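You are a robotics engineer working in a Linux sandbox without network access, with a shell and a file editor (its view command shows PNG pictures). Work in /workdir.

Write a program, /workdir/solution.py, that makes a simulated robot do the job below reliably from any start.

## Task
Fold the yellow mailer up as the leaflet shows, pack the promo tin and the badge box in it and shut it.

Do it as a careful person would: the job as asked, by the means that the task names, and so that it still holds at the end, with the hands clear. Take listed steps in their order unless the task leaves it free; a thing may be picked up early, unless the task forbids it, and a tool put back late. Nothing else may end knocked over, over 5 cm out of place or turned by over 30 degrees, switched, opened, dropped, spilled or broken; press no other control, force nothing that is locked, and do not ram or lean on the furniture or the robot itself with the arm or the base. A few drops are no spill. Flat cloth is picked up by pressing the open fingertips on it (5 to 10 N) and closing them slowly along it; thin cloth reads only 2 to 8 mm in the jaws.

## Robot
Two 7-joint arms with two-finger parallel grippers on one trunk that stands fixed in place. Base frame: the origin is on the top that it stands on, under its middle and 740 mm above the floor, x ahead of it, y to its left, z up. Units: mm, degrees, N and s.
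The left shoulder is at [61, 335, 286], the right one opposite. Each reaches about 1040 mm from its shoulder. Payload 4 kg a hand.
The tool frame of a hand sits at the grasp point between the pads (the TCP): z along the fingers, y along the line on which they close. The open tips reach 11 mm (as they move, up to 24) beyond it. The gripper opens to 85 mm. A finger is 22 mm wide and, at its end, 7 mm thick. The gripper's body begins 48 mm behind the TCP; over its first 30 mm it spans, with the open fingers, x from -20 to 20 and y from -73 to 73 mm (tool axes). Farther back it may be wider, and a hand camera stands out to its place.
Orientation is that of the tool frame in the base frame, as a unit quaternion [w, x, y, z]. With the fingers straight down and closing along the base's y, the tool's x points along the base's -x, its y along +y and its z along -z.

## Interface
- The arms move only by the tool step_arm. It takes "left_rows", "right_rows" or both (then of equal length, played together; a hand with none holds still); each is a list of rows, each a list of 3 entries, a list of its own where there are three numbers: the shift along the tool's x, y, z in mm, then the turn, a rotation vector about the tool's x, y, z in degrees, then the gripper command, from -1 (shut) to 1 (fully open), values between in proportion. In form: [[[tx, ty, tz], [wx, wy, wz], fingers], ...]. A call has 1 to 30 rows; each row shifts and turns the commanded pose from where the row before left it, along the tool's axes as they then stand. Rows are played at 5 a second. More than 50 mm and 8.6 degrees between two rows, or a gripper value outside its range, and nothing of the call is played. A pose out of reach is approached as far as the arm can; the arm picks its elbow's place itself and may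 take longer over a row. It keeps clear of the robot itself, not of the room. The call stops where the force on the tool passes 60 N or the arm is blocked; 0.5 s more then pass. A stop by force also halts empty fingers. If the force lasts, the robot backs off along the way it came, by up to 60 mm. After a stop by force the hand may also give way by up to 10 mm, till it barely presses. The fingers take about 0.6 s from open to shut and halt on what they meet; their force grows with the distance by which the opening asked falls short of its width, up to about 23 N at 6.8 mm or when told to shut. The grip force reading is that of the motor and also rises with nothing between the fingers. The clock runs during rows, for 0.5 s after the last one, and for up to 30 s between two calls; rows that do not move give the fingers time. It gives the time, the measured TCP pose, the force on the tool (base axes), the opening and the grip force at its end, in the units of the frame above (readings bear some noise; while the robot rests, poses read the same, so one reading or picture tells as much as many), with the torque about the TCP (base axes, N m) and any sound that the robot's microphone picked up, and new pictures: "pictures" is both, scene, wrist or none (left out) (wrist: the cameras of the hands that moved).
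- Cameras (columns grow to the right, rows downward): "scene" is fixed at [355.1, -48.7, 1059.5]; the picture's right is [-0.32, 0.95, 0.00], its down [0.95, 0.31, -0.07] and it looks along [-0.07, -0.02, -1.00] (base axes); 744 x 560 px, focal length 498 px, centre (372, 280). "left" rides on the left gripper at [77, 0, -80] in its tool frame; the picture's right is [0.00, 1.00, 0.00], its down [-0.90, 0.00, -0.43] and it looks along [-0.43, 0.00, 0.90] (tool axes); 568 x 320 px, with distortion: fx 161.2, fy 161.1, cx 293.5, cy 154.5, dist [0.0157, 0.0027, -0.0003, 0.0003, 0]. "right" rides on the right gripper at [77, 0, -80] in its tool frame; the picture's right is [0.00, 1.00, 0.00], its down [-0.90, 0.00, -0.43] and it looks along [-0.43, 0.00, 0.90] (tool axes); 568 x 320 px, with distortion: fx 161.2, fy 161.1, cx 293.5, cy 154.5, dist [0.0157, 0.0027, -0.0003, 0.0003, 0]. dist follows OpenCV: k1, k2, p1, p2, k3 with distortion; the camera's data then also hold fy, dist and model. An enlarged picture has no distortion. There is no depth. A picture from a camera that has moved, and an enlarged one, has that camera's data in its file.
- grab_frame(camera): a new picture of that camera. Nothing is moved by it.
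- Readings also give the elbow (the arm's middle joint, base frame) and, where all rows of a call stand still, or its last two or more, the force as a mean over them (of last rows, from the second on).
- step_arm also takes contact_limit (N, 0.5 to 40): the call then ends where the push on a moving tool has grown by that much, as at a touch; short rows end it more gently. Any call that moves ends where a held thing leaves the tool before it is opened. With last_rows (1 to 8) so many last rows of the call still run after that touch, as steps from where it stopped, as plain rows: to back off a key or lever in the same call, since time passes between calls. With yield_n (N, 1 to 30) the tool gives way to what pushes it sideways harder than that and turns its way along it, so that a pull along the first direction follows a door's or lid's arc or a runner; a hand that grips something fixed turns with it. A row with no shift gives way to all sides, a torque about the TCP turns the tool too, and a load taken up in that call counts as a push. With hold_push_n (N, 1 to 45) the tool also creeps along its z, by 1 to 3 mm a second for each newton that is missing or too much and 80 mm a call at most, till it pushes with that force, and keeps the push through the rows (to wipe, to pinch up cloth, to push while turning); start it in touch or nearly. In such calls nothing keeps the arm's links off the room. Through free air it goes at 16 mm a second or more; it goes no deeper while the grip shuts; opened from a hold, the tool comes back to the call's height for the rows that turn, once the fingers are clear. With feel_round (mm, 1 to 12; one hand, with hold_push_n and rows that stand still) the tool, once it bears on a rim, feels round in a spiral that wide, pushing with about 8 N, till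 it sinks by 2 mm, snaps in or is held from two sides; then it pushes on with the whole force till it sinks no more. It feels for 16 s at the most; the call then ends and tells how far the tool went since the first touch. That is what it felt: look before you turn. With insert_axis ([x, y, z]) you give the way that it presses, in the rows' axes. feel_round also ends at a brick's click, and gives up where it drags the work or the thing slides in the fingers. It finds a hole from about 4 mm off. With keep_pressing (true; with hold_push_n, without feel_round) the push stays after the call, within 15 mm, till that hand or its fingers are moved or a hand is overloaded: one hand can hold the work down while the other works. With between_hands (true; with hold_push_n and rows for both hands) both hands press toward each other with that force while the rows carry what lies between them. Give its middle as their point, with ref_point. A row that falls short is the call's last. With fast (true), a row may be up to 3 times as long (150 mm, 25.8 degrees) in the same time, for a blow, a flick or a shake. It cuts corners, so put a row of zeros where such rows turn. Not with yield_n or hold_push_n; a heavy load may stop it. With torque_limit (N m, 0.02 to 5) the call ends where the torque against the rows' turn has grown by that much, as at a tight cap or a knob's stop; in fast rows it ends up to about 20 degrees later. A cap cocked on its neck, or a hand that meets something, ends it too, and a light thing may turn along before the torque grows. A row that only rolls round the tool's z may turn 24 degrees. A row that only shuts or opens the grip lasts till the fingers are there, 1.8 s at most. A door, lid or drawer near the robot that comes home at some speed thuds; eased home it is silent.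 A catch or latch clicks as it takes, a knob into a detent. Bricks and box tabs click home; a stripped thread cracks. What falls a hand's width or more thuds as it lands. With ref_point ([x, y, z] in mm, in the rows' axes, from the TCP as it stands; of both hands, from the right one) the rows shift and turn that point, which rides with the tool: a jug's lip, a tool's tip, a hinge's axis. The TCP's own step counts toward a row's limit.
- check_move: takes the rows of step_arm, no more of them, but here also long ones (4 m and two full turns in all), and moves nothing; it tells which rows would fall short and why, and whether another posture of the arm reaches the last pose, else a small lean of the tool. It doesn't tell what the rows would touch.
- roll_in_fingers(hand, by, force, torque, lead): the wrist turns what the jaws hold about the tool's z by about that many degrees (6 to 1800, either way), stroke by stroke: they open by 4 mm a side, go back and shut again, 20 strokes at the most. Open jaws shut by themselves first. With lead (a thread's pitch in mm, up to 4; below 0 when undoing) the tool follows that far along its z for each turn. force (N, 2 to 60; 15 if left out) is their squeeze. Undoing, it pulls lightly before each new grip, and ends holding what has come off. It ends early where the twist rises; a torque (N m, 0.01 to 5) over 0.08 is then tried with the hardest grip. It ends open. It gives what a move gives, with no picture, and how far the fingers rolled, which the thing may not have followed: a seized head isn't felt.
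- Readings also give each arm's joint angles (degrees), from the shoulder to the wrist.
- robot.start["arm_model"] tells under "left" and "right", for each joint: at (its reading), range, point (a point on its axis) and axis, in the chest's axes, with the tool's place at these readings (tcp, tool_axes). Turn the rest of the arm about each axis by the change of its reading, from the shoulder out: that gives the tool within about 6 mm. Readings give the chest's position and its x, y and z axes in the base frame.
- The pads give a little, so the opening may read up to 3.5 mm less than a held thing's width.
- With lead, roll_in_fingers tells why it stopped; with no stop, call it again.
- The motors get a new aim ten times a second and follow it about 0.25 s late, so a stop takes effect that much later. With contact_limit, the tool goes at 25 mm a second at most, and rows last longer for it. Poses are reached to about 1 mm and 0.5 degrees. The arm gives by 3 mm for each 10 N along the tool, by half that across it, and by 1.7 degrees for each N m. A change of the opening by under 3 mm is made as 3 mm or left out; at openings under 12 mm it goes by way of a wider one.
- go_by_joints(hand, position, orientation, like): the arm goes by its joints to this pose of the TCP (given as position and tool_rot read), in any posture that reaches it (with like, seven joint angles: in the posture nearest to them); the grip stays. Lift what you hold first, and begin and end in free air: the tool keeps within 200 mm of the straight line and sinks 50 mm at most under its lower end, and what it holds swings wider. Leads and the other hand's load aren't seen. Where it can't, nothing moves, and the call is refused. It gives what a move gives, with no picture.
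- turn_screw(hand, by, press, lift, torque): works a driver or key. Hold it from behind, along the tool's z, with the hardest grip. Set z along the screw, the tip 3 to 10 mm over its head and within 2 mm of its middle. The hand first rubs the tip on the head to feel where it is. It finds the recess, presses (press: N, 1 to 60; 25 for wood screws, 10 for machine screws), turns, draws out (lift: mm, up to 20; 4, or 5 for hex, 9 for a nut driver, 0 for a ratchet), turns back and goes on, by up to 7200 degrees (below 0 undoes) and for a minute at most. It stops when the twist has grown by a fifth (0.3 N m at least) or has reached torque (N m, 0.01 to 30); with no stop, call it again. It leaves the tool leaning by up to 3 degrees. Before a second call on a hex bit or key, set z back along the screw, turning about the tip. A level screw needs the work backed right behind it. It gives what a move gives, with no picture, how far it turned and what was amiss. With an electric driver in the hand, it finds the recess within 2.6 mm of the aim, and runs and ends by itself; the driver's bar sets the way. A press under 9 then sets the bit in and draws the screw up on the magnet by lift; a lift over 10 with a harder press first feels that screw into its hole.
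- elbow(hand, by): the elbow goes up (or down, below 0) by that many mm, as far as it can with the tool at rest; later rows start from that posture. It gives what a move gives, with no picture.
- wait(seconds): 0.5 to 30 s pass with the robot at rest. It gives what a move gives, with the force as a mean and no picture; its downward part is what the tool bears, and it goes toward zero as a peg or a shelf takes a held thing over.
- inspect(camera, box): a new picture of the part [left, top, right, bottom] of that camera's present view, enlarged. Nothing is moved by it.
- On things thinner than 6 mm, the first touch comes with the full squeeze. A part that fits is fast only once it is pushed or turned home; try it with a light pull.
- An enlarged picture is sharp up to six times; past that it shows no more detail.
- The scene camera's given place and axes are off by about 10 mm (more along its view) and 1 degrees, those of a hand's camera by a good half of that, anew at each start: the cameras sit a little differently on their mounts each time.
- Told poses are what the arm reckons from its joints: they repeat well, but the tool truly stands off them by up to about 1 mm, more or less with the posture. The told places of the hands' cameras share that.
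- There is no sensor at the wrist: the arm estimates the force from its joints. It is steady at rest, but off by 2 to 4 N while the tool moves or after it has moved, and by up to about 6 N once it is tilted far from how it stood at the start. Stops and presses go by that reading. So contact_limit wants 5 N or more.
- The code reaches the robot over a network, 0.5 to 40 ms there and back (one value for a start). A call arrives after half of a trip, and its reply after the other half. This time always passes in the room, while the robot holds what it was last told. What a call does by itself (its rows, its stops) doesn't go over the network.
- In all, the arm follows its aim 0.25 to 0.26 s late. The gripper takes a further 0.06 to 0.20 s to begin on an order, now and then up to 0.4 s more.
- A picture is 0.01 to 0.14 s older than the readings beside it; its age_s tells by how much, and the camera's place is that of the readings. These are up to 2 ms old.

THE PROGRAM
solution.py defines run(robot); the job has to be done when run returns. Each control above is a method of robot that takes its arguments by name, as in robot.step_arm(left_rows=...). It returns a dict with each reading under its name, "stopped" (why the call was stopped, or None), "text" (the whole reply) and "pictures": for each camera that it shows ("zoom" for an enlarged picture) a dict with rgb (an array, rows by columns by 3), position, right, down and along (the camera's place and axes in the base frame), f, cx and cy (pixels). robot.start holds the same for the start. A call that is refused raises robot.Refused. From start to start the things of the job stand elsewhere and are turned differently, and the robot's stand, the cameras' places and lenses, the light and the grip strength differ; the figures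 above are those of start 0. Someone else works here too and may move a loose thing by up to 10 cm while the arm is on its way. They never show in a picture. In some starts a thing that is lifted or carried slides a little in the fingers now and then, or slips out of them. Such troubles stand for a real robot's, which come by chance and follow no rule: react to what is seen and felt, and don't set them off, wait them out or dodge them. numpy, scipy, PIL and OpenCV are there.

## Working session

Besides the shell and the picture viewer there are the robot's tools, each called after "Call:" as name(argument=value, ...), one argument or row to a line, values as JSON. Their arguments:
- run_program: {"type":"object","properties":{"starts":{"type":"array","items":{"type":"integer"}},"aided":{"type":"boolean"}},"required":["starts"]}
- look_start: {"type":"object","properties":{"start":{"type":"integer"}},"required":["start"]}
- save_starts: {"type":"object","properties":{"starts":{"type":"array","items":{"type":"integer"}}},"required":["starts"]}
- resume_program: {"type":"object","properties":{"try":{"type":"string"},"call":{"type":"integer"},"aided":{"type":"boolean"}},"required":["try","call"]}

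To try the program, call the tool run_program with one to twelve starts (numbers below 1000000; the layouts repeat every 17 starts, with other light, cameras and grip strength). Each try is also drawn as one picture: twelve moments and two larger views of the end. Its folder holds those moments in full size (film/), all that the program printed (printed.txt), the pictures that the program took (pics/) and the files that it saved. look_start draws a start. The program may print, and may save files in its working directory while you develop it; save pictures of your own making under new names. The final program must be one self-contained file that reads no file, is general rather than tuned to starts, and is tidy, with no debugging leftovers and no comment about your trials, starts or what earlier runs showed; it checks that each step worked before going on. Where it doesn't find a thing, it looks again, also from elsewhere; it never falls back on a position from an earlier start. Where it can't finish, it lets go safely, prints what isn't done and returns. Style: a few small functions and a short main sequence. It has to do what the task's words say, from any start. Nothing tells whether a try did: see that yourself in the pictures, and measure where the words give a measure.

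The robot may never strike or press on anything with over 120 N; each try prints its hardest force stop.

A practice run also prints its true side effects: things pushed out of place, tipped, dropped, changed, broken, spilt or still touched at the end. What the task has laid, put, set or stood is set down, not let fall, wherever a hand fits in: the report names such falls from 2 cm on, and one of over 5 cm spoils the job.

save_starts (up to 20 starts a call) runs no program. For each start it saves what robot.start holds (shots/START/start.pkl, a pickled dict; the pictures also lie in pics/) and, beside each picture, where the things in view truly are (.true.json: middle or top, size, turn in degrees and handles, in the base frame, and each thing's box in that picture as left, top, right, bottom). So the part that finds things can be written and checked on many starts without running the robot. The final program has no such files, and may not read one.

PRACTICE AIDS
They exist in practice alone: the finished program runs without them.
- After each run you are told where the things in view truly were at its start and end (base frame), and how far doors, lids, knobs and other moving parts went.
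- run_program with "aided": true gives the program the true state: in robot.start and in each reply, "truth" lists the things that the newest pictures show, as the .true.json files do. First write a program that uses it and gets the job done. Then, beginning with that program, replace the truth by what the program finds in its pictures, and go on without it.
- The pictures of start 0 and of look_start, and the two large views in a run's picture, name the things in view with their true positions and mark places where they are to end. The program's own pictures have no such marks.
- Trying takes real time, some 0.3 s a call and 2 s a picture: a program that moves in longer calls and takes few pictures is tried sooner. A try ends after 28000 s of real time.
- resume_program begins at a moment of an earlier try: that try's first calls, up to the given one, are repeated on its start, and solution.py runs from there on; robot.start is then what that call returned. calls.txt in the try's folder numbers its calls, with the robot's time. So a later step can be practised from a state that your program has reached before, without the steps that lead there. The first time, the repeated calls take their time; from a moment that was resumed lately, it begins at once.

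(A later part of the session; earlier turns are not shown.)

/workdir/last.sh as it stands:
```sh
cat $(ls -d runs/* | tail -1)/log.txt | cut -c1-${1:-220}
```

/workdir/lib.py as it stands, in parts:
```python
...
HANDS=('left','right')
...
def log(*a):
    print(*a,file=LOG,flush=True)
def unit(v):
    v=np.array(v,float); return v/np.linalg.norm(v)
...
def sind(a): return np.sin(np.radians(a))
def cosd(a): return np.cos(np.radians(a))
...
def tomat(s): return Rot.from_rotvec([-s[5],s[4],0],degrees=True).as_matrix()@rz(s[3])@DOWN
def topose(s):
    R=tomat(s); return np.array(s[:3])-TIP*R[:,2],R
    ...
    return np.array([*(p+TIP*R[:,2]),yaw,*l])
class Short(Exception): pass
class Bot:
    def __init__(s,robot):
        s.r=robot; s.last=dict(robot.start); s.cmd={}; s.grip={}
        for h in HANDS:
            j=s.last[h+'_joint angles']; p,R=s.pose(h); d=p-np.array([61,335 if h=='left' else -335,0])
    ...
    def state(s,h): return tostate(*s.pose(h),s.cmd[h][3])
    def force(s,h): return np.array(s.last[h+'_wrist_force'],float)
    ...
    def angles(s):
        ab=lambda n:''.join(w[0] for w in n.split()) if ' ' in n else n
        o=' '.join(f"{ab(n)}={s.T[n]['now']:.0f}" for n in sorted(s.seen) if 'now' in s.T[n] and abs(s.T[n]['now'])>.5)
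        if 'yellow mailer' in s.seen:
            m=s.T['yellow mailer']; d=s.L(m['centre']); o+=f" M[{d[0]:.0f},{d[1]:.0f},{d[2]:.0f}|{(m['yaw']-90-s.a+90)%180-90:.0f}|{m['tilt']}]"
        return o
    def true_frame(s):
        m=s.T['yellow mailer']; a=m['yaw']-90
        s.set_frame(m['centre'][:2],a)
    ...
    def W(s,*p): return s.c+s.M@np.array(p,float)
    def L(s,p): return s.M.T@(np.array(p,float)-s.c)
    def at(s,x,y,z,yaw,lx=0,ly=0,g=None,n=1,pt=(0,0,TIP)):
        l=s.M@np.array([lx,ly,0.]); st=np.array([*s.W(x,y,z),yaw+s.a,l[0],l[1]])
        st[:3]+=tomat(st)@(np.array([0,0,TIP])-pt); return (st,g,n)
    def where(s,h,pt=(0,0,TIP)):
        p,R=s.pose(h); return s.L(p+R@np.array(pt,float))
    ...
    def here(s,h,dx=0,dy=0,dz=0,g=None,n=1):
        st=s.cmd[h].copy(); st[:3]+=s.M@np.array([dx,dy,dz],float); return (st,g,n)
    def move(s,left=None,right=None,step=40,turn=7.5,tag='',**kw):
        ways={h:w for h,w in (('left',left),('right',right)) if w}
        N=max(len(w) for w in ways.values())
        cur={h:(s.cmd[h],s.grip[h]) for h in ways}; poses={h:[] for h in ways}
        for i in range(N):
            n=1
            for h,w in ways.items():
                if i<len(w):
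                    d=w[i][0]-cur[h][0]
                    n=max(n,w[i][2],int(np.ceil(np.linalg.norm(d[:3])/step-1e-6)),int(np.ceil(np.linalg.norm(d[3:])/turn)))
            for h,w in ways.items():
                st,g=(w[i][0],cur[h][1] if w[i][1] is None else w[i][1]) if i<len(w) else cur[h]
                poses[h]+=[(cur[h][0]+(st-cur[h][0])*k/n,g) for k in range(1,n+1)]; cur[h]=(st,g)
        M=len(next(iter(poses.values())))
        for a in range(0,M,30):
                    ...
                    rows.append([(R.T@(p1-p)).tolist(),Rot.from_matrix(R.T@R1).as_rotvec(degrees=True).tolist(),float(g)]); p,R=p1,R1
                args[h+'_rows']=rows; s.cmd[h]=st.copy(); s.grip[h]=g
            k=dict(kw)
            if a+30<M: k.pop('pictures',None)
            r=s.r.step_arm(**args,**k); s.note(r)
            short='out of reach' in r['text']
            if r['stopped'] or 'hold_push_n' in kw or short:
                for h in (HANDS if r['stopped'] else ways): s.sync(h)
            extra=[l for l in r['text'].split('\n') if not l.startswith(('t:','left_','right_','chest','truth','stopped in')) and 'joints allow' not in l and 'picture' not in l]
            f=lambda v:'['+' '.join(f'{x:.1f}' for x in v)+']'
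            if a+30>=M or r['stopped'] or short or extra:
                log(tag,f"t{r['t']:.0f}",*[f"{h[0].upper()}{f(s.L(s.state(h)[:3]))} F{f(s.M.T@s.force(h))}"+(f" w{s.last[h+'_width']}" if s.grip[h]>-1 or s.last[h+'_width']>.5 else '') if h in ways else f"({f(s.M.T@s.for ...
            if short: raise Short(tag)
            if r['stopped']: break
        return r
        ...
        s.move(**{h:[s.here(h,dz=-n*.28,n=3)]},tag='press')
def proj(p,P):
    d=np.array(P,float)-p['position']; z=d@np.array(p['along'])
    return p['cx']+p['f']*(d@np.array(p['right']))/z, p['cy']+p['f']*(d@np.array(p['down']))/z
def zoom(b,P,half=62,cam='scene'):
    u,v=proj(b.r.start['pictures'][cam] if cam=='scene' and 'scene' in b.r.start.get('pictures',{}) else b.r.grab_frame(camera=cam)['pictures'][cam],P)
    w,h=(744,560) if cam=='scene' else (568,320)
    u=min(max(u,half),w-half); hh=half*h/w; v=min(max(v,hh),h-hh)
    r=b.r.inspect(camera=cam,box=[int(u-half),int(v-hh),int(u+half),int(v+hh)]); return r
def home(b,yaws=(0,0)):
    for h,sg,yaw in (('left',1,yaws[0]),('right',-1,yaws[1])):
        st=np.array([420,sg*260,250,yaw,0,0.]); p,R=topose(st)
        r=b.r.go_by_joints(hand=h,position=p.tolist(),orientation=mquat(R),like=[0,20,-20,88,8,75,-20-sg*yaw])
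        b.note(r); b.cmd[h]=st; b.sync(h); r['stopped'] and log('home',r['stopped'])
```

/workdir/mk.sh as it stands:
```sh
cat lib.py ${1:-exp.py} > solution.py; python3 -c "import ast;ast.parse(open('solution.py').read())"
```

View /workdir/pics/leaf.png

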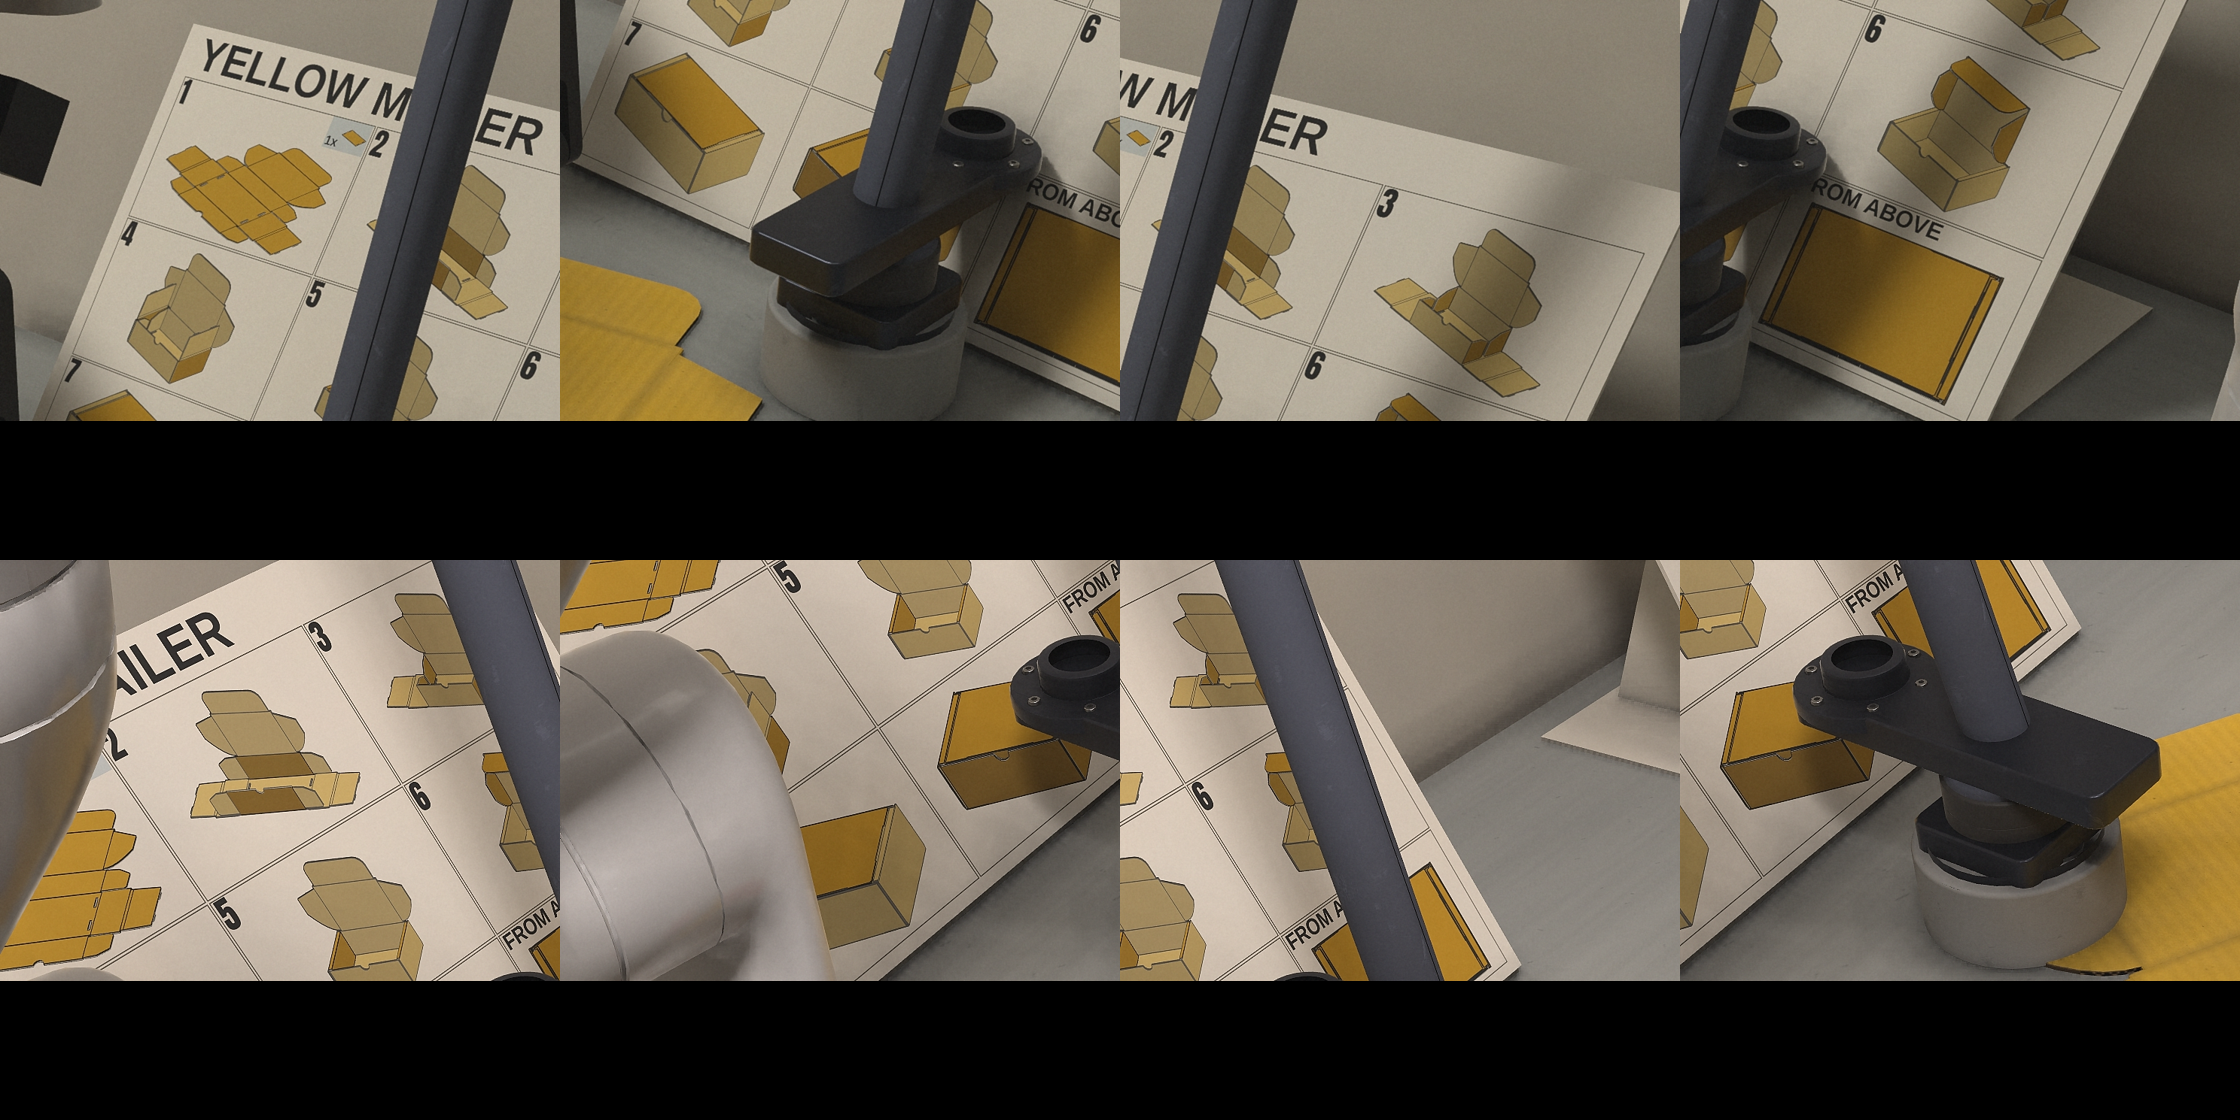

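```bash
cd /workdir && cat runs/013_start3/log.txt | cut -c1-200; echo; cat runs/012_start3/log.txt | cut -c1-200; echo; cat runs/010_start3/log.txt | cut -c1-200
```

```text
app t30 R[119.6 -70.4 -17.0] F[1.0 -1.0 -0.6]    M[-2,0,2|-1|0]
touch t32 L[19.3 49.8 4.9] F[0.3 0.6 2.4] in row 7 (left hand): the force on the tool changed by as much   M[-2,-1,2|-1|0]
press t33 L[19.2 49.6 4.0] F[-1.2 3.4 16.3]    M[-2,-1,2|-1|0]
arc 0 t35 ([-1.0 3.3 16.3]) R[119.5 -70.6 -7.8] F[3.3 -3.1 -3.9]   fw=8 M[-2,-1,2|-1|0]
arc 10 t36 ([-1.3 2.5 16.1]) R[118.7 -70.3 1.3] F[2.2 -1.9 -5.8]   fw=15 M[-2,-1,2|-1|0]
arc 20 t38 ([-2.2 1.4 15.7]) R[117.1 -70.5 10.5] F[3.0 -1.6 -5.4]   fw=23 M[-3,-1,2|-2|0]
arc 30 t39 ([-2.3 1.2 15.5]) R[113.9 -70.5 19.6] F[2.7 -1.9 -5.4]   fw=31 M[-3,-1,2|-2|0]
arc 45 t41 ([-2.9 0.8 15.4]) R[107.0 -70.1 31.3] F[3.1 -1.4 -4.5]   fw=42 M[-4,-1,2|-2|0]
back t43 ([-2.8 0.6 14.9]) R[119.3 -70.2 -2.4] F[-0.1 -0.6 -0.5]   fw=19 M[-4,-1,2|-2|0]
arc 70 t47 ([-3.7 -0.1 15.3]) R[89.2 -71.3 45.2] F[3.7 -0.5 -2.6]   fw=62 M[-5,-2,2|-3|0]
back t50 ([-3.6 0.1 15.1]) R[116.6 -70.7 -2.7] F[1.0 -0.8 -0.2]   fw=30 M[-5,-2,2|-3|0]
arc 90 t55 ([-3.6 -0.1 15.0]) R[72.5 -70.9 50.5] F[4.9 0.1 -0.6]   fw=79 M[-5,-2,2|-3|0]
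back t58 ([-3.5 -0.3 14.9]) R[113.7 -70.0 15.5] F[-0.6 -1.6 0.4]   fw=39 M[-5,-2,2|-3|0]
arc 110 t63 ([-3.3 -0.5 14.9]) R[55.1 -70.9 49.6] F[4.5 0.0 0.2]   fw=98 M[-5,-2,2|-4|0]
back t66 ([-3.6 -0.3 14.8]) R[104.3 -70.6 31.5] F[-0.0 -0.2 -0.1]   fw=50 M[-5,-2,2|-4|0]
arc 130 t71 ([-3.7 -0.2 14.8]) R[40.9 -70.4 43.3] F[3.8 0.5 2.7]   fw=116 M[-5,-2,2|-4|0]
back t74 ([-3.6 -0.2 14.9]) R[91.1 -70.3 42.7] F[0.4 -2.0 -0.5]   fw=60 M[-5,-2,2|-4|0]
arc 150 t79 ([-5.7 1.0 14.8]) R[35.9 -70.5 35.8] F[10.6 -1.1 13.8]   fw=117 M[-10,-0,2|-7|0]
back t82 ([-4.9 0.9 15.7]) R[74.4 -70.6 48.7] F[-0.8 -1.0 -1.1]   fw=67 M[-11,0,2|-8|0]
fw=67 M[-11,0,2|-8|0]
fw=67 M[-10,-0,2|-8|0]
still t119 ([-3.4 0.3 15.6]) R[74.4 -70.8 48.9] F[-0.2 -1.3 -1.0]   fw=67 M[-10,-0,2|-8|0]

app t19 L[-0.4 -1.1 0.6] F[1.0 -0.6 1.0] w85.0    M[0,0,2|0|0]
touch t21 L[-0.1 -1.5 -10.2] F[0.2 -0.9 1.7] w85.0 in row 9 (left hand): the force on the tool changed by as much   M[0,0,2|0|0]
press t22 L[-0.1 -1.5 -10.5] F[-0.5 1.0 9.5] w85.4    M[0,0,2|0|0]
drag t25 L[-1.8 -1.9 -10.3] F[-2.2 -1.0 6.6] w85.4    M[-37,-17,2|10|0]
up t26 L[-0.4 0.3 30.6] F[0.7 0.4 0.7] w85.0    M[-37,-17,2|11|0]
app t28 L[20.9 50.0 13.4] F[1.1 -0.1 0.3]    M[0,0,2|0|0]
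app t30 R[161.4 -60.3 76.7] F[0.0 -1.4 -0.8]  right hand out of reach, approached as far as the arm can: row 7 (row 7: joint 6 at its end (1 is at the shoulder); short by 26.0 mm and 5.0 degrees)  M[0

app t18 R[85.3 -50.6 142.2] F[-0.1 -0.5 -0.9] w85.0    M[0,0,2|0|0]
app t22 L[25.9 44.2 10.4] F[-0.4 1.3 -0.3]    M[0,0,2|0|0]
touch t23 L[26.1 44.1 4.9] F[1.2 0.4 2.1] in row 6 (left hand): the force on the tool changed by as much   M[0,0,2|0|0]
press t24 L[26.1 44.3 3.9] F[1.1 3.6 17.2]    M[0,0,2|0|0]
app t26 ([1.0 3.9 17.5]) R[83.5 -50.5 -0.3] F[-1.3 0.2 0.2] w85.0    M[0,0,2|0|0]
table t29 ([3.1 1.5 3.7]) R[84.4 -50.3 -7.7] F[-1.3 -0.8 0.4] w85.0 in row 12 (right hand): the force on the tool changed by as mu   M[0,0,2|0|0]
z0 0.20607945485573786
up t30 ([2.9 1.5 3.6]) R[84.0 -49.9 -7.3] F[0.9 -0.9 -0.8] w85.0    M[0,0,2|0|0]
edge t33 R[73.0 -50.4 -6.8] F[0.3 0.3 -2.0] w85.0 in row 14 (right hand): the force on the tool changed by as mu   M[-4,1,2|-1|0]
x0 116.84217432484417
in t34 R[71.7 -50.4 -7.3] F[2.9 -0.5 -0.5] w85.0    M[-5,1,2|-1|0]
in t35 R[68.8 -50.5 -7.5] F[3.4 -2.0 -0.1] w85.0    M[-8,2,2|-2|0]
arc 4 t36 R[67.5 -50.0 -4.2] F[0.1 -0.9 -1.3] w85.0   fw=1 M[-9,2,2|-2|0]
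arc 9 t38 R[67.1 -49.6 0.5] F[0.7 0.4 -1.8] w85.0   fw=1 M[-9,2,2|-2|0]
arc 12 t39 R[66.9 -49.8 2.8] F[-0.3 -0.9 -1.2] w85.0   fw=1 M[-9,2,2|-2|0]
arc 16 t40 R[66.0 -49.9 6.7] F[0.1 -0.2 -1.9] w85.0   fw=1 M[-9,2,2|-2|0]
arc 20 t42 R[64.9 -49.4 10.1] F[-0.3 -0.7 -1.8] w85.0   fw=1 M[-9,2,2|-2|0]
arc 25 t43 R[63.3 -49.7 14.1] F[-0.0 -0.5 -1.7] w85.0   fw=1 M[-9,2,2|-2|0]
arc 30 t44 R[61.1 -49.9 18.5] F[0.2 -0.3 -1.4] w85.0   fw=1 M[-9,2,2|-2|0]
```

```bash
cd /workdir && python3 - <<'E'
import re
s=open('lib.py').read()
s=s.replace("class Short(Exception): pass","""class Short(Exception): pass
def tipz(w): return 24.1-57.15*(1-np.sqrt(1-((w/2-6)/57.15)**2))
def pad(w,sg): return np.array([0,sg*w/2,tipz(w)])
def G(w): return -1.0 if w<=0 else min(1.0,w/42.5-1)
MID={'left':-62,'right':62}""")
s=s.replace("""        N=max(len(w) for w in ways.values())
""","""        N=max(len(w) for w in ways.values())
        for h in ways:
            k=360*np.round((MID[h]-np.mean([w[0][3] for w in ways[h][-1:]]))/360)
            ways[h]=[(w[0]+np.array([0,0,0,k,0,0]),w[1],w[2]) for w in ways[h]]
""")
s=s.replace("def proj(p,P):","""    def go(s,h,*way,**kw): return s.move(**{h:list(way)},**kw)
    def bear(s,h,d,n,give=.3,most=25,f0=None,tag='bear'):
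        d=unit(d); f0=s.force(h) if f0 is None else f0; gone=0
        while gone<most:
            f=-(s.force(h)-f0)@(s.M@d)
            if f>n-max(1,.08*n): return True
            k=max((n-f)*give,.6); gone+=k
            s.move(**{h:[s.here(h,*(d*k),n=2)]},step=4,tag=None)
        return False
    def show(s,tag):
        f=lambda v:'['+' '.join(f'{x:.1f}' for x in v)+']'
        log(tag,f"t{s.last['t']:.0f}",*[f"{h[0].upper()}{f(s.L(s.state(h)[:3]))} F{f(s.M.T@s.force(h))}" for h in HANDS],s.angles())
def proj(p,P):""")
s=s.replace("if a+30>=M or r['stopped'] or short or extra:","if (a+30>=M and tag is not None) or r['stopped'] or short or extra:")
s=s.replace("(r['stopped'] or '')[8:70],' | '.join(extra)[:500]","(r['stopped'] or '')[8:70],' | '.join(e for e in extra if e.strip())[:400]")
s=s.replace("if not l.startswith(('t:'","if l.strip() and not l.startswith(('t:'")
open('lib.py','w').write(s)
E
cat > exp.py <<'E'
def run(robot):
    b=Bot(robot); b.true_frame(); at=b.at
    sg=1 if b.a>0 else -1
    A,B=HANDS[::sg]
    home(b,(-150,-60) if sg>0 else (60,150))
    w=30; pt=pad(w,-sg); Y=-30*sg
    def P(a,r,lean,n=0): return at(59+r*cosd(a)+n*sind(a),Y,1.5+r*sind(a)-n*cosd(a),-90*sg,lean,0,G(w),1,pt)
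    b.move(**{A:[at(-30,30*sg,150,170*sg,0,8*sg,-1),at(-30,30*sg,8,170*sg,0,8*sg)],B:[at(140,Y,150,-90*sg,10,0,G(w)),at(128,Y,8,-90*sg,10,0,G(w),1,pt)]},tag='app')
    b.bear(A,(0,0,-1),35,give=.35); b.show('held')
    b.go(B,at(128,Y,3,-90*sg,8,0,G(w),2,pt),tag=None)
    b.bear(B,(0,0,-1),4); b.show('table'); log(b.where(B,pt))
    b.go(B,b.here(B,dz=1,n=2),tag='up')
    b.bear(B,(-1,0,0),12,give=.5); b.show('edge'); e=b.where(B,pt); log(e)
    st=b.cmd[B]; c=b.L(topose(st)[0]+tomat(st)@pt); log('cmd',c)
    r=c[0]-59; n=1.5-c[2]
    for a in range(5,46,5):
        b.go(B,P(a,r,8,n),step=3,tag=f'arc {a}')
    b.go(B,P(45,75,8),tag='off')
    zoom(b,b.W(60,0,0),90)
    b.go(B,at(130,Y,5,-90*sg,25,0,G(w),1,pt),tag='under')
    b.go(B,P(5,55,30),P(15,50,30),P(30,50,30),step=6,tag='in')
    for top in (60,90,110,125):
        b.go(B,*[P(a,48,30,2) for a in range(top-15,top+1,5)],step=8,tag=f'arc {top}')
    zoom(b,b.W(60,0,0),90)
    b.go(B,*[P(a,48,30,2) for a in range(120,40,-10)],step=8,tag=f'back')
E
sh mk.sh
```

```text
(no output)
```

Call:
run_program(
  starts=[3],
  aided=true,
)

```text
start 3: the program ran to its end; ended at 46 s after 37 calls; force stops 0; side effects: mailer is still touched; picture: runs/015_start3/film.png
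truly, at the start (base frame, mm): yellow mailer middle [228.0, -77.0, 2.0], turned 103.0 degrees; promo tin middle [152.0, 239.0, 10.0], turned -137.0 degrees; yellow mailer inside top [224.0, -78.0, 3.0], turned 103.0 degrees; badge box middle [205.0, -372.0, 10.0], turned -47.0 degrees; yellow mailer right front ear middle [288.0, 57.0, 2.0], turned to -0.0 degrees (shut 90.0, open 0.0); yellow mailer front wall middle [316.0, -56.0, 2.0], turned to 0.0 degrees (shut 90.0, open 0.0); yellow mailer left front ear middle [342.0, -169.0, 2.0], turned to -0.0 degrees (shut 90.0, open 0.0); yellow mailer right outer wall middle [199.0, 45.0, 2.0], turned to -0.0 degrees (shut 90.0, open 0.0); yellow mailer right wall top middle [191.0, 79.0, 2.0], turned to 0.0 degrees (shut 90.0, open 0.0); yellow mailer right inner wall middle [183.0, 112.0, 2.0], turned to 0.0 degrees (shut 90.0, open 0.0); yellow mailer left inner wall middle [273.0, -266.0, 2.0], turned to 0.0 degrees (shut 90.0, open 0.0); yellow mailer left outer wall middle [257.0, -198.0, 2.0], turned to -0.0 degrees (shut 90.0, open 0.0); yellow mailer left wall top middle [265.0, -232.0, 2.0], turned to 0.0 degrees (shut 90.0, open 0.0); yellow mailer right back ear middle [114.0, 15.0, 2.0], turned to 0.0 degrees (shut 90.0, open 0.0); yellow mailer back wall middle [140.0, -98.0, 2.0], turned to -0.0 degrees (shut 90.0, open 0.0)
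truly, at the end (base frame, mm): yellow mailer middle [227.0, -79.0, 2.0], turned 103.0 degrees; promo tin middle [152.0, 239.0, 10.0], turned -137.0 degrees; yellow mailer inside top [223.0, -80.0, 3.0], turned 103.0 degrees; badge box middle [205.0, -372.0, 10.0], turned -47.0 degrees; yellow mailer front wall middle [315.0, -59.0, 3.0], turned to 2.6 degrees (shut 90.0, open 0.0); yellow mailer back wall middle [139.0, -99.0, 2.0], turned to 0.0 degrees (shut 90.0, open 0.0); yellow mailer right outer wall middle [199.0, 43.0, 2.0], turned to 0.0 degrees (shut 90.0, open 0.0); yellow mailer right back ear middle [114.0, 15.0, 2.0], turned to 0.0 degrees (shut 90.0, open 0.0); yellow mailer left front ear middle [340.0, -172.0, 3.0], turned to -0.0 degrees (shut 90.0, open 0.0); yellow mailer right wall top middle [191.0, 77.0, 2.0], turned to -0.0 degrees (shut 90.0, open 0.0); yellow mailer right front ear middle [288.0, 54.0, 3.0], turned to 0.0 degrees (shut 90.0, open 0.0); yellow mailer left outer wall middle [255.0, -201.0, 2.0], turned to 0.1 degrees (shut 90.0, open 0.0); yellow mailer lid middle [52.0, -119.0, 2.0], turned to -0.0 degrees (shut 90.0, open 0.0); yellow mailer left back ear middle [166.0, -212.0, 2.0], turned to 0.0 degrees (shut 90.0, open 0.0); yellow mailer right inner wall middle [184.0, 111.0, 2.0], turned to -0.0 degrees (shut 90.0, open 0.0); yellow mailer right lid wing middle [28.0, -16.0, 2.0], turned to 0.0 degrees (shut 90.0, open 0.0)
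truly, parts that move: yellow mailer right front ear turns from 90 (shut) to 0 (open) degrees: -0 at the start, -0 to -0 on the way, 0 at the end; yellow mailer front wall turns from 90 (shut) to 0 (open) degrees: 0 at the start, 0 to 16.8 on the way, 2.6 at the end; yellow mailer left front ear turns from 90 (shut) to 0 (open) degrees: -0 at the start, -0 to -0 on the way, -0 at the end; yellow mailer right outer wall turns from 90 (shut) to 0 (open) degrees: -0 at the start, -0 to -0 on the way, 0 at the end; yellow mailer right wall top turns from 90 (shut) to 0 (open) degrees: 0 at the start, 0 to 0 on the way, -0 at the end; yellow mailer right inner wall turns from 90 (shut) to 0 (open) degrees: 0 at the start, 0 to 0 on the way, -0 at the end; yellow mailer left inner wall turns from 90 (shut) to 0 (open) degrees: 0 at the start, 0 to 0 on the way, 0 at the end; yellow mailer left outer wall turns from 90 (shut) to 0 (open) degrees: -0 at the start, -0 to 0.1 on the way, 0.1 at the end
```

```bash
cd /workdir && sh last.sh 330
```

```text
app t11 L[-30.8 30.4 8.8] F[0.3 0.5 -0.2] R[112.7 -29.4 10.3] F[0.2 -0.9 -0.5] w30.0    M[0,0,2|0|0]
held t13 L[-30.0 30.3 2.7] F[0.3 6.9 32.6] R[112.7 -29.4 10.4] F[0.2 -0.8 -0.4]  M[0,0,2|0|0]
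table t19 L[-30.1 30.2 2.7] F[0.4 6.6 32.6] R[113.3 -29.7 1.9] F[-0.5 0.3 2.7]  M[0,0,2|0|0]
[128.21709903 -29.65005081   0.50208641]
up t20 ([0.3 6.6 32.4]) R[113.1 -29.7 1.9] F[-0.5 0.4 0.7] w30.0    M[0,0,2|0|0]
edge t25 L[-30.9 29.5 2.9] F[-0.5 6.2 32.6] R[103.7 -30.5 3.4] F[11.5 -3.7 -1.3] fw=2 M[-1,-1,2|0|0]
[118.69705734 -30.59234657   2.20820956]
cmd [ 1.10925086e+02 -3.00000000e+01 -2.00000000e-02]
arc 5 t26 ([-0.8 6.2 32.4]) R[103.4 -31.0 7.3] F[9.9 -2.6 -2.0] w32.8   fw=5 M[-1,-1,2|0|0]
arc 10 t27 ([-0.4 6.0 32.6]) R[102.7 -31.0 11.7] F[9.9 -2.9 -2.3] w32.8   fw=9 M[-1,-1,2|0|0]
arc 15 t28 ([-0.9 6.0 32.5]) R[101.6 -31.3 16.4] F[10.5 -3.1 -2.3] w32.8   fw=13 M[-1,-1,2|0|0]
arc 20 t29 ([-0.9 6.0 32.6]) R[100.1 -31.0 20.3] F[11.3 -3.8 -2.7] w32.8   fw=17 M[-1,-1,2|0|0]
arc 25 t30 ([-0.9 6.2 32.7]) R[91.3 -29.0 23.4] F[0.3 -0.3 -0.8] w30.0   fw=3 M[-1,-1,2|0|0]
arc 30 t30 ([-0.8 5.8 32.6]) R[89.5 -29.2 27.4] F[0.1 -0.4 -1.3] w30.0   fw=3 M[-1,-1,2|0|0]
arc 35 t31 ([-0.8 5.9 32.5]) R[87.3 -29.5 31.6] F[-0.1 -0.9 -3.2] w30.0   fw=3 M[-1,-1,2|0|0]
arc 40 t32 ([-1.0 5.9 32.8]) R[85.0 -29.3 35.1] F[0.8 -0.2 -2.8] w30.0   fw=3 M[-1,-1,2|0|0]
arc 45 t33 ([-0.9 5.9 32.7]) R[81.9 -29.6 39.1] F[0.6 0.7 -2.4] w30.0   fw=3 M[-1,-1,2|0|0]
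off t34 ([-0.9 5.6 32.7]) R[96.4 -28.8 56.8] F[-0.7 -0.3 -2.1] w30.0   fw=3 M[-1,-2,2|0|0]
under t35 ([-1.0 5.7 32.2]) R[116.3 -29.2 11.1] F[-0.2 -1.4 -0.9] w30.0   fw=3 M[-1,-2,2|0|0]
in t37 ([-1.0 5.7 32.5]) R[88.0 -29.6 33.8] F[1.0 -0.1 -1.2] w30.0   fw=3 M[-1,-2,2|0|0]
arc 60 t39 ([-0.9 5.5 32.3]) R[70.6 -29.5 48.8] F[0.8 -0.4 -2.6] w30.0   fw=3 M[-1,-2,2|0|0]
arc 90 t40 ([-0.9 5.5 32.3]) R[47.1 -29.2 56.6] F[1.4 -1.0 -0.5] w30.0   fw=3 M[-1,-2,2|0|0]
arc 110 t41 ([-0.9 5.3 32.1]) R[30.4 -29.3 54.1] F[-0.1 0.5 -0.6] w30.0   fw=3 M[-1,-2,2|0|0]
arc 125 t43 ([-0.9 5.4 32.2]) R[19.5 -29.2 49.0] F[1.1 -1.7 -0.1] w30.0   fw=3 M[-1,-2,2|0|0]
back t46 ([-0.8 5.3 32.2]) R[78.3 -29.7 44.1] F[-0.4 0.5 0.1] w30.0   fw=3 M[-1,-2,2|0|0]
```

```bash
cd /workdir && cut -c1-90 runs/015_start3/calls.txt | head -24
cat > exp.py <<'E'
def run(robot):
    b=Bot(robot); b.true_frame(); at=b.at
    sg=1 if b.a>0 else -1
    A,B=HANDS[::sg]
    home(b,(-150,-60) if sg>0 else (60,150))
    w=30; pt=pad(w,-sg); Y=-30*sg
    def P(a,r,lean,n=0): return at(59+r*cosd(a)+n*sind(a),Y,1.5+r*sind(a)-n*cosd(a),-90*sg,lean,0,G(w),1,pt)
    b.move(**{A:[at(-30,30*sg,150,170*sg,0,8*sg,-1),at(-30,30*sg,8,170*sg,0,8*sg)],B:[at(140,Y,150,-90*sg,10,0,G(w)),at(128,Y,8,-90*sg,10,0,G(w),1,pt)]},tag='app')
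    b.bear(A,(0,0,-1),35,give=.35); b.show('held')
    for lean,top,turn in ((8,24,1),(18,45,0)):
        b.go(B,at(128,Y,4+lean*.1,-90*sg,lean,0,G(w),2,pt),tag=None)
        b.bear(B,(0,0,-1),4); b.show('table'); log(b.where(B,pt))
        b.go(B,b.here(B,dz=.5,n=2),tag='up')
        b.bear(B,(-1,0,0),11 if turn else 6,give=.5); b.show('edge'); e=b.where(B,pt); log(e)
        st=b.cmd[B]; c=b.L(topose(st)[0]+tomat(st)@pt); log('cmd',c)
        r=c[0]-59; n=1.5-c[2]
        for a in range(4,top+1,4):
            b.go(B,P(a,r,lean-a*turn,n),step=3,tag=f'arc {a}')
        if turn: b.go(B,*[P(a,r,lean-a*turn,n) for a in range(top,8,-4)],P(10,72,lean),tag='off')
    for top in (60,90,110,125):
        b.go(B,*[P(a,48,30,2) for a in range(top-15,top+1,5)],step=8,tag=f'arc {top}')
    zoom(b,b.W(60,0,0),90)
    b.go(B,*[P(a,48,30,2) for a in range(120,40,-10)],step=8,tag=f'back')
E
sh mk.sh
```

```text
1 2.2 s go_by_joints
2 6.7 s go_by_joints
3 11.0 s step_arm
4 12.3 s step_arm
5 13.2 s step_arm
6 14.1 s step_arm
7 15.0 s step_arm
8 15.9 s step_arm
9 16.8 s step_arm
10 17.7 s step_arm
11 18.6 s step_arm
12 19.6 s step_arm
13 20.5 s step_arm
14 21.4 s step_arm
15 22.3 s step_arm
16 23.2 s step_arm
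17 24.1 s step_arm
18 25.0 s step_arm
19 25.9 s step_arm
20 26.8 s step_arm
21 27.7 s step_arm
22 28.6 s step_arm
23 29.5 s step_arm
24 30.4 s step_arm
```

Call:
run_program(
  starts=[3],
  aided=true,
)

```text
start 3: the program ran to its end; ended at 61 s after 55 calls; force stops 0; side effects: mailer is still touched; picture: runs/016_start3/film.png
truly, at the start (base frame, mm): yellow mailer middle [228.0, -77.0, 2.0], turned 103.0 degrees; promo tin middle [152.0, 239.0, 10.0], turned -137.0 degrees; yellow mailer inside top [224.0, -78.0, 3.0], turned 103.0 degrees; badge box middle [205.0, -372.0, 10.0], turned -47.0 degrees; yellow mailer right front ear middle [288.0, 57.0, 2.0], turned to -0.0 degrees (shut 90.0, open 0.0); yellow mailer front wall middle [316.0, -56.0, 2.0], turned to 0.0 degrees (shut 90.0, open 0.0); yellow mailer left front ear middle [342.0, -169.0, 2.0], turned to -0.0 degrees (shut 90.0, open 0.0); yellow mailer right outer wall middle [199.0, 45.0, 2.0], turned to -0.0 degrees (shut 90.0, open 0.0); yellow mailer right wall top middle [191.0, 79.0, 2.0], turned to 0.0 degrees (shut 90.0, open 0.0); yellow mailer right inner wall middle [183.0, 112.0, 2.0], turned to 0.0 degrees (shut 90.0, open 0.0); yellow mailer left inner wall middle [273.0, -266.0, 2.0], turned to 0.0 degrees (shut 90.0, open 0.0); yellow mailer left outer wall middle [257.0, -198.0, 2.0], turned to -0.0 degrees (shut 90.0, open 0.0); yellow mailer left wall top middle [265.0, -232.0, 2.0], turned to 0.0 degrees (shut 90.0, open 0.0); yellow mailer right back ear middle [114.0, 15.0, 2.0], turned to 0.0 degrees (shut 90.0, open 0.0); yellow mailer back wall middle [140.0, -98.0, 2.0], turned to -0.0 degrees (shut 90.0, open 0.0)
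truly, at the end (base frame, mm): yellow mailer middle [228.0, -79.0, 2.0], turned 103.0 degrees; promo tin middle [152.0, 239.0, 10.0], turned -137.0 degrees; yellow mailer inside top [224.0, -79.0, 3.0], turned 103.0 degrees; badge box middle [205.0, -372.0, 10.0], turned -47.0 degrees; yellow mailer front wall middle [316.0, -58.0, 2.0], turned to -0.0 degrees (shut 90.0, open 0.0); yellow mailer back wall middle [140.0, -99.0, 2.0], turned to 0.0 degrees (shut 90.0, open 0.0); yellow mailer right outer wall middle [200.0, 43.0, 2.0], turned to 0.0 degrees (shut 90.0, open 0.0); yellow mailer right back ear middle [115.0, 14.0, 2.0], turned to 0.0 degrees (shut 90.0, open 0.0); yellow mailer left front ear middle [341.0, -172.0, 2.0], turned to -0.0 degrees (shut 90.0, open 0.0); yellow mailer right wall top middle [192.0, 77.0, 2.0], turned to -0.0 degrees (shut 90.0, open 0.0); yellow mailer left outer wall middle [256.0, -200.0, 2.0], turned to 0.0 degrees (shut 90.0, open 0.0); yellow mailer right front ear middle [288.0, 55.0, 2.0], turned to 0.0 degrees (shut 90.0, open 0.0); yellow mailer lid middle [53.0, -119.0, 2.0], turned to -0.0 degrees (shut 90.0, open 0.0); yellow mailer left back ear middle [167.0, -212.0, 2.0], turned to 0.0 degrees (shut 90.0, open 0.0); yellow mailer right inner wall middle [184.0, 111.0, 2.0], turned to -0.0 degrees (shut 90.0, open 0.0); yellow mailer right lid wing middle [29.0, -17.0, 2.0], turned to 0.0 degrees (shut 90.0, open 0.0)
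truly, parts that move: yellow mailer right front ear turns from 90 (shut) to 0 (open) degrees: -0 at the start, -0 to -0 on the way, 0 at the end; yellow mailer front wall turns from 90 (shut) to 0 (open) degrees: 0 at the start, 0 to 9.3 on the way, -0 at the end; yellow mailer left front ear turns from 90 (shut) to 0 (open) degrees: -0 at the start, -0 to -0 on the way, -0 at the end; yellow mailer right outer wall turns from 90 (shut) to 0 (open) degrees: -0 at the start, -0 to -0 on the way, 0 at the end; yellow mailer right wall top turns from 90 (shut) to 0 (open) degrees: 0 at the start, 0 to 0 on the way, -0 at the end; yellow mailer right inner wall turns from 90 (shut) to 0 (open) degrees: 0 at the start, 0 to 0 on the way, -0 at the end; yellow mailer left inner wall turns from 90 (shut) to 0 (open) degrees: 0 at the start, 0 to 0 on the way, 0 at the end; yellow mailer left outer wall turns from 90 (shut) to 0 (open) degrees: -0 at the start, -0 to -0 on the way, 0 at the end
```

```bash
cd /workdir && sh last.sh 330
```

```text
app t10 L[-32.6 32.3 7.6] F[-0.3 -0.3 -0.5] R[111.7 -30.2 10.2] F[0.1 -1.2 -0.4] w30.0    M[0,0,2|0|0]
held t13 L[-31.5 31.4 2.6] F[0.2 8.5 31.9] R[111.9 -30.3 10.6] F[0.1 -1.2 -0.3]  M[0,0,2|0|0]
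table t19 L[-31.5 31.1 2.6] F[0.3 8.1 31.7] R[112.0 -29.7 2.2] F[-0.6 -0.2 3.0]  M[0,0,2|0|0]
[126.90522156 -29.60390507   0.72286714]
up t20 ([0.1 8.3 31.8]) R[112.0 -29.7 2.2] F[-0.6 -0.3 3.0] w30.0    M[0,0,2|0|0]
edge t24 L[-31.8 30.8 2.6] F[-0.1 8.0 31.7] R[105.1 -30.5 2.0] F[10.1 -1.1 -0.6]  M[0,0,2|0|0]
[120.0638874  -30.43410162   0.67325432]
cmd [116.05863212 -30.          -0.76      ]
arc 4 t24 ([-0.4 7.3 32.3]) R[104.6 -30.9 4.7] F[9.7 -3.8 -0.9] w32.4   fw=4 M[-0,-1,2|0|0]
arc 8 t25 ([-0.7 7.3 32.1]) R[104.3 -31.0 7.1] F[9.6 -2.0 -3.2] w32.4   fw=7 M[-0,-1,2|0|0]
arc 12 t26 ([-0.6 7.4 32.0]) R[98.6 -30.9 9.1] F[-1.1 1.1 -1.0] w30.0    M[-0,-1,2|0|0]
arc 16 t26 ([-0.8 7.4 31.9]) R[97.9 -29.3 12.5] F[-0.4 0.5 -2.3] w30.0    M[-0,-1,2|0|0]
arc 20 t27 ([-0.5 7.3 32.1]) R[97.4 -29.9 15.6] F[-0.4 0.3 -0.3] w30.0    M[-0,-1,2|0|0]
arc 24 t28 ([-0.7 7.2 31.8]) R[96.6 -30.3 17.5] F[0.6 0.3 -1.0] w30.0    M[-0,-1,2|0|0]
off t29 ([-0.5 7.4 32.0]) R[113.8 -30.1 15.8] F[-0.3 -0.5 -0.9] w30.0    M[-0,-1,2|0|0]
table t36 L[-32.1 30.4 2.6] F[-0.6 7.0 31.8] R[112.9 -29.7 4.8] F[-0.2 -0.1 3.9]  M[-0,-1,2|0|0]
[127.42868966 -29.61745821   0.87314568]
up t37 ([-0.6 6.8 31.8]) R[112.9 -29.7 4.8] F[-0.2 -0.1 3.7] w30.4    M[-0,-1,2|0|0]
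edge t42 L[-32.1 30.3 2.6] F[-0.6 6.8 31.5] R[105.9 -29.9 5.5] F[5.4 0.3 2.9]  M[-0,-1,2|0|0]
[120.43111526 -29.88139239   1.58198141]
cmd [ 1.17762826e+02 -3.00000000e+01 -6.00000000e-02]
arc 4 t43 ([-0.8 6.7 31.5]) R[105.4 -29.8 7.7] F[6.4 -0.8 -2.1] w31.6   fw=2 M[-0,-1,2|0|0]
arc 8 t44 ([-0.7 6.7 31.5]) R[105.0 -29.9 11.2] F[6.3 -1.0 -2.7] w31.6   fw=5 M[-0,-1,2|0|0]
arc 12 t45 ([-0.7 6.5 31.4]) R[104.5 -29.9 15.8] F[5.8 -0.6 -3.4] w31.6   fw=9 M[-0,-1,2|0|0]
arc 16 t46 ([-0.9 6.5 31.6]) R[99.8 -29.6 20.1] F[-0.3 -0.2 -0.2] w30.0    M[-0,-1,2|0|0]
arc 20 t47 ([-0.9 6.5 31.4]) R[98.5 -29.8 23.4] F[-0.5 -0.3 -2.3] w30.0    M[-0,-1,2|0|0]
arc 24 t48 ([-0.8 6.3 31.5]) R[97.0 -30.3 27.3] F[-0.1 -0.6 -0.9] w30.0    M[-0,-1,2|0|0]
arc 28 t48 ([-0.8 6.4 31.3]) R[95.3 -30.5 31.9] F[-0.8 -0.3 -1.4] w30.0    M[-0,-1,2|0|0]
arc 32 t49 ([-0.8 6.3 31.4]) R[92.8 -30.3 34.6] F[0.3 -0.2 -1.6] w30.0    M[-0,-1,2|0|0]
arc 36 t50 ([-0.8 6.2 31.3]) R[91.2 -30.0 38.8] F[0.8 -0.1 -2.3] w30.0    M[-0,-1,2|0|0]
arc 40 t51 ([-0.9 6.3 31.2]) R[89.1 -29.5 42.4] F[-0.2 -0.5 -1.5] w30.0    M[-0,-1,2|0|0]
arc 44 t52 ([-0.8 6.3 31.3]) R[86.2 -30.5 44.7] F[1.1 0.2 -1.2] w30.0    M[-0,-1,2|0|0]
arc 60 t54 ([-0.6 6.3 31.5]) R[68.8 -30.2 48.9] F[1.4 0.1 -0.9] w30.0    M[-0,-1,2|0|0]
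arc 90 t55 ([-0.7 6.3 31.2]) R[46.0 -30.1 56.7] F[0.6 -0.6 -1.0] w30.0    M[-0,-1,2|0|0]
arc 110 t56 ([-0.7 6.1 31.3]) R[29.1 -30.3 53.9] F[1.5 -1.0 -0.8] w30.0    M[-0,-1,2|0|0]
arc 125 t58 ([-0.7 5.9 31.2]) R[18.2 -30.6 49.0] F[1.4 -0.4 -0.7] w30.0    M[-0,-1,2|0|0]
back t61 ([-0.8 6.0 31.2]) R[76.2 -30.1 43.5] F[-0.4 0.1 0.7] w30.0    M[-0,-2,2|0|0]
```

```bash
cd /workdir && cat > exp.py <<'E'
def run(robot):
    b=Bot(robot); b.true_frame(); at=b.at
    sg=1 if b.a>0 else -1
    A,B=HANDS[::sg]
    home(b,(-150,-60) if sg>0 else (60,150))
    w=30; pt=pad(w,-sg); Y=-25*sg
    def P(a,r,lean,n=0,dy=0): return at(59+r*cosd(a)+n*sind(a),Y+dy,1.5+r*sind(a)-n*cosd(a),-90*sg,lean,0,G(w),1,pt)
    b.move(**{A:[at(-30,15*sg,150,170*sg,0,5*sg,-1),at(-30,15*sg,8,170*sg,0,5*sg)],B:[at(140,Y,150,-90*sg,10,0,G(w)),at(128,Y,8,-90*sg,10,0,G(w),1,pt)]},tag='app')
    b.bear(A,(0,0,-1),45,give=.33); b.show('held')
    lean,top=8,48
    b.go(B,at(128,Y,2,-90*sg,lean,0,G(w),2,pt),tag=None)
    b.bear(B,(0,0,-1),4); b.show('table'); log(b.where(B,pt))
    b.bear(B,(-1,0,0),19,give=.45); b.show('edge'); e=b.where(B,pt); log(e)
    st=b.cmd[B]; c=b.L(topose(st)[0]+tomat(st)@pt); log('cmd',c)
    r=c[0]-59; n=1.5-c[2]; dy=0
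    for a in range(6,top+1,6):
        dy+=.3*(b.M.T@b.force(B))[1]
        b.go(B,P(a,r,lean,n,dy),step=3,tag=f'arc {a}')
    b.go(B,P(top,r+20,lean),tag='off')
E
sh mk.sh
```

```text
(no output)
```

Call:
run_program(
  starts=[3],
  aided=true,
)

```text
start 3: the program ran to its end; ended at 31 s after 25 calls; force stops 0; side effects: mailer is still touched; picture: runs/017_start3/film.png
truly, at the start (base frame, mm): yellow mailer middle [228.0, -77.0, 2.0], turned 103.0 degrees; promo tin middle [152.0, 239.0, 10.0], turned -137.0 degrees; yellow mailer inside top [224.0, -78.0, 3.0], turned 103.0 degrees; badge box middle [205.0, -372.0, 10.0], turned -47.0 degrees; yellow mailer right front ear middle [288.0, 57.0, 2.0], turned to -0.0 degrees (shut 90.0, open 0.0); yellow mailer front wall middle [316.0, -56.0, 2.0], turned to 0.0 degrees (shut 90.0, open 0.0); yellow mailer left front ear middle [342.0, -169.0, 2.0], turned to -0.0 degrees (shut 90.0, open 0.0); yellow mailer right outer wall middle [199.0, 45.0, 2.0], turned to -0.0 degrees (shut 90.0, open 0.0); yellow mailer right wall top middle [191.0, 79.0, 2.0], turned to 0.0 degrees (shut 90.0, open 0.0); yellow mailer right inner wall middle [183.0, 112.0, 2.0], turned to 0.0 degrees (shut 90.0, open 0.0); yellow mailer left inner wall middle [273.0, -266.0, 2.0], turned to 0.0 degrees (shut 90.0, open 0.0); yellow mailer left outer wall middle [257.0, -198.0, 2.0], turned to -0.0 degrees (shut 90.0, open 0.0); yellow mailer left wall top middle [265.0, -232.0, 2.0], turned to 0.0 degrees (shut 90.0, open 0.0); yellow mailer right back ear middle [114.0, 15.0, 2.0], turned to 0.0 degrees (shut 90.0, open 0.0); yellow mailer back wall middle [140.0, -98.0, 2.0], turned to -0.0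 degrees (shut 90.0, open 0.0)
truly, at the end (base frame, mm): yellow mailer middle [226.0, -79.0, 2.0], turned 103.0 degrees; promo tin middle [152.0, 239.0, 10.0], turned -137.0 degrees; yellow mailer inside top [222.0, -80.0, 3.0], turned 103.0 degrees; badge box middle [205.0, -372.0, 10.0], turned -47.0 degrees; yellow mailer back wall middle [138.0, -99.0, 2.0], turned to 0.0 degrees (shut 90.0, open 0.0); yellow mailer front wall middle [313.0, -59.0, 9.0], turned to 13.8 degrees (shut 90.0, open 0.0); yellow mailer right outer wall middle [199.0, 43.0, 2.0], turned to 0.0 degrees (shut 90.0, open 0.0); yellow mailer left front ear middle [338.0, -173.0, 9.0], turned to -0.0 degrees (shut 90.0, open 0.0); yellow mailer right back ear middle [114.0, 14.0, 2.0], turned to 0.0 degrees (shut 90.0, open 0.0); yellow mailer right wall top middle [191.0, 77.0, 2.0], turned to -0.0 degrees (shut 90.0, open 0.0); yellow mailer left outer wall middle [254.0, -201.0, 2.0], turned to 0.0 degrees (shut 90.0, open 0.0); yellow mailer left back ear middle [165.0, -212.0, 2.0], turned to 0.0 degrees (shut 90.0, open 0.0); yellow mailer lid middle [51.0, -119.0, 2.0], turned to -0.0 degrees (shut 90.0, open 0.0); yellow mailer right front ear middle [287.0, 54.0, 9.0], turned to 0.0 degrees (shut 90.0, open 0.0); yellow mailer right lid wing middle [27.0, -16.0, 2.0], turned to 0.0 degrees (shut 90.0, open 0.0); yellow mailer right inner wall middle [183.0, 110.0, 2.0], turned to -0.0 degrees (shut 90.0, open 0.0)
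truly, parts that move: yellow mailer right front ear turns from 90 (shut) to 0 (open) degrees: -0 at the start, -0 to -0 on the way, 0 at the end; yellow mailer front wall turns from 90 (shut) to 0 (open) degrees: 0 at the start, 0 to 38 on the way, 13.8 at the end; yellow mailer left front ear turns from 90 (shut) to 0 (open) degrees: -0 at the start, -0 to -0 on the way, -0 at the end; yellow mailer right outer wall turns from 90 (shut) to 0 (open) degrees: -0 at the start, -0 to -0 on the way, 0 at the end; yellow mailer right wall top turns from 90 (shut) to 0 (open) degrees: 0 at the start, 0 to 0 on the way, -0 at the end; yellow mailer right inner wall turns from 90 (shut) to 0 (open) degrees: 0 at the start, 0 to 0 on the way, -0 at the end; yellow mailer left inner wall turns from 90 (shut) to 0 (open) degrees: 0 at the start, 0 to 0 on the way, 0 at the end; yellow mailer left outer wall turns from 90 (shut) to 0 (open) degrees: -0 at the start, -0 to -0 on the way, 0 at the end
```

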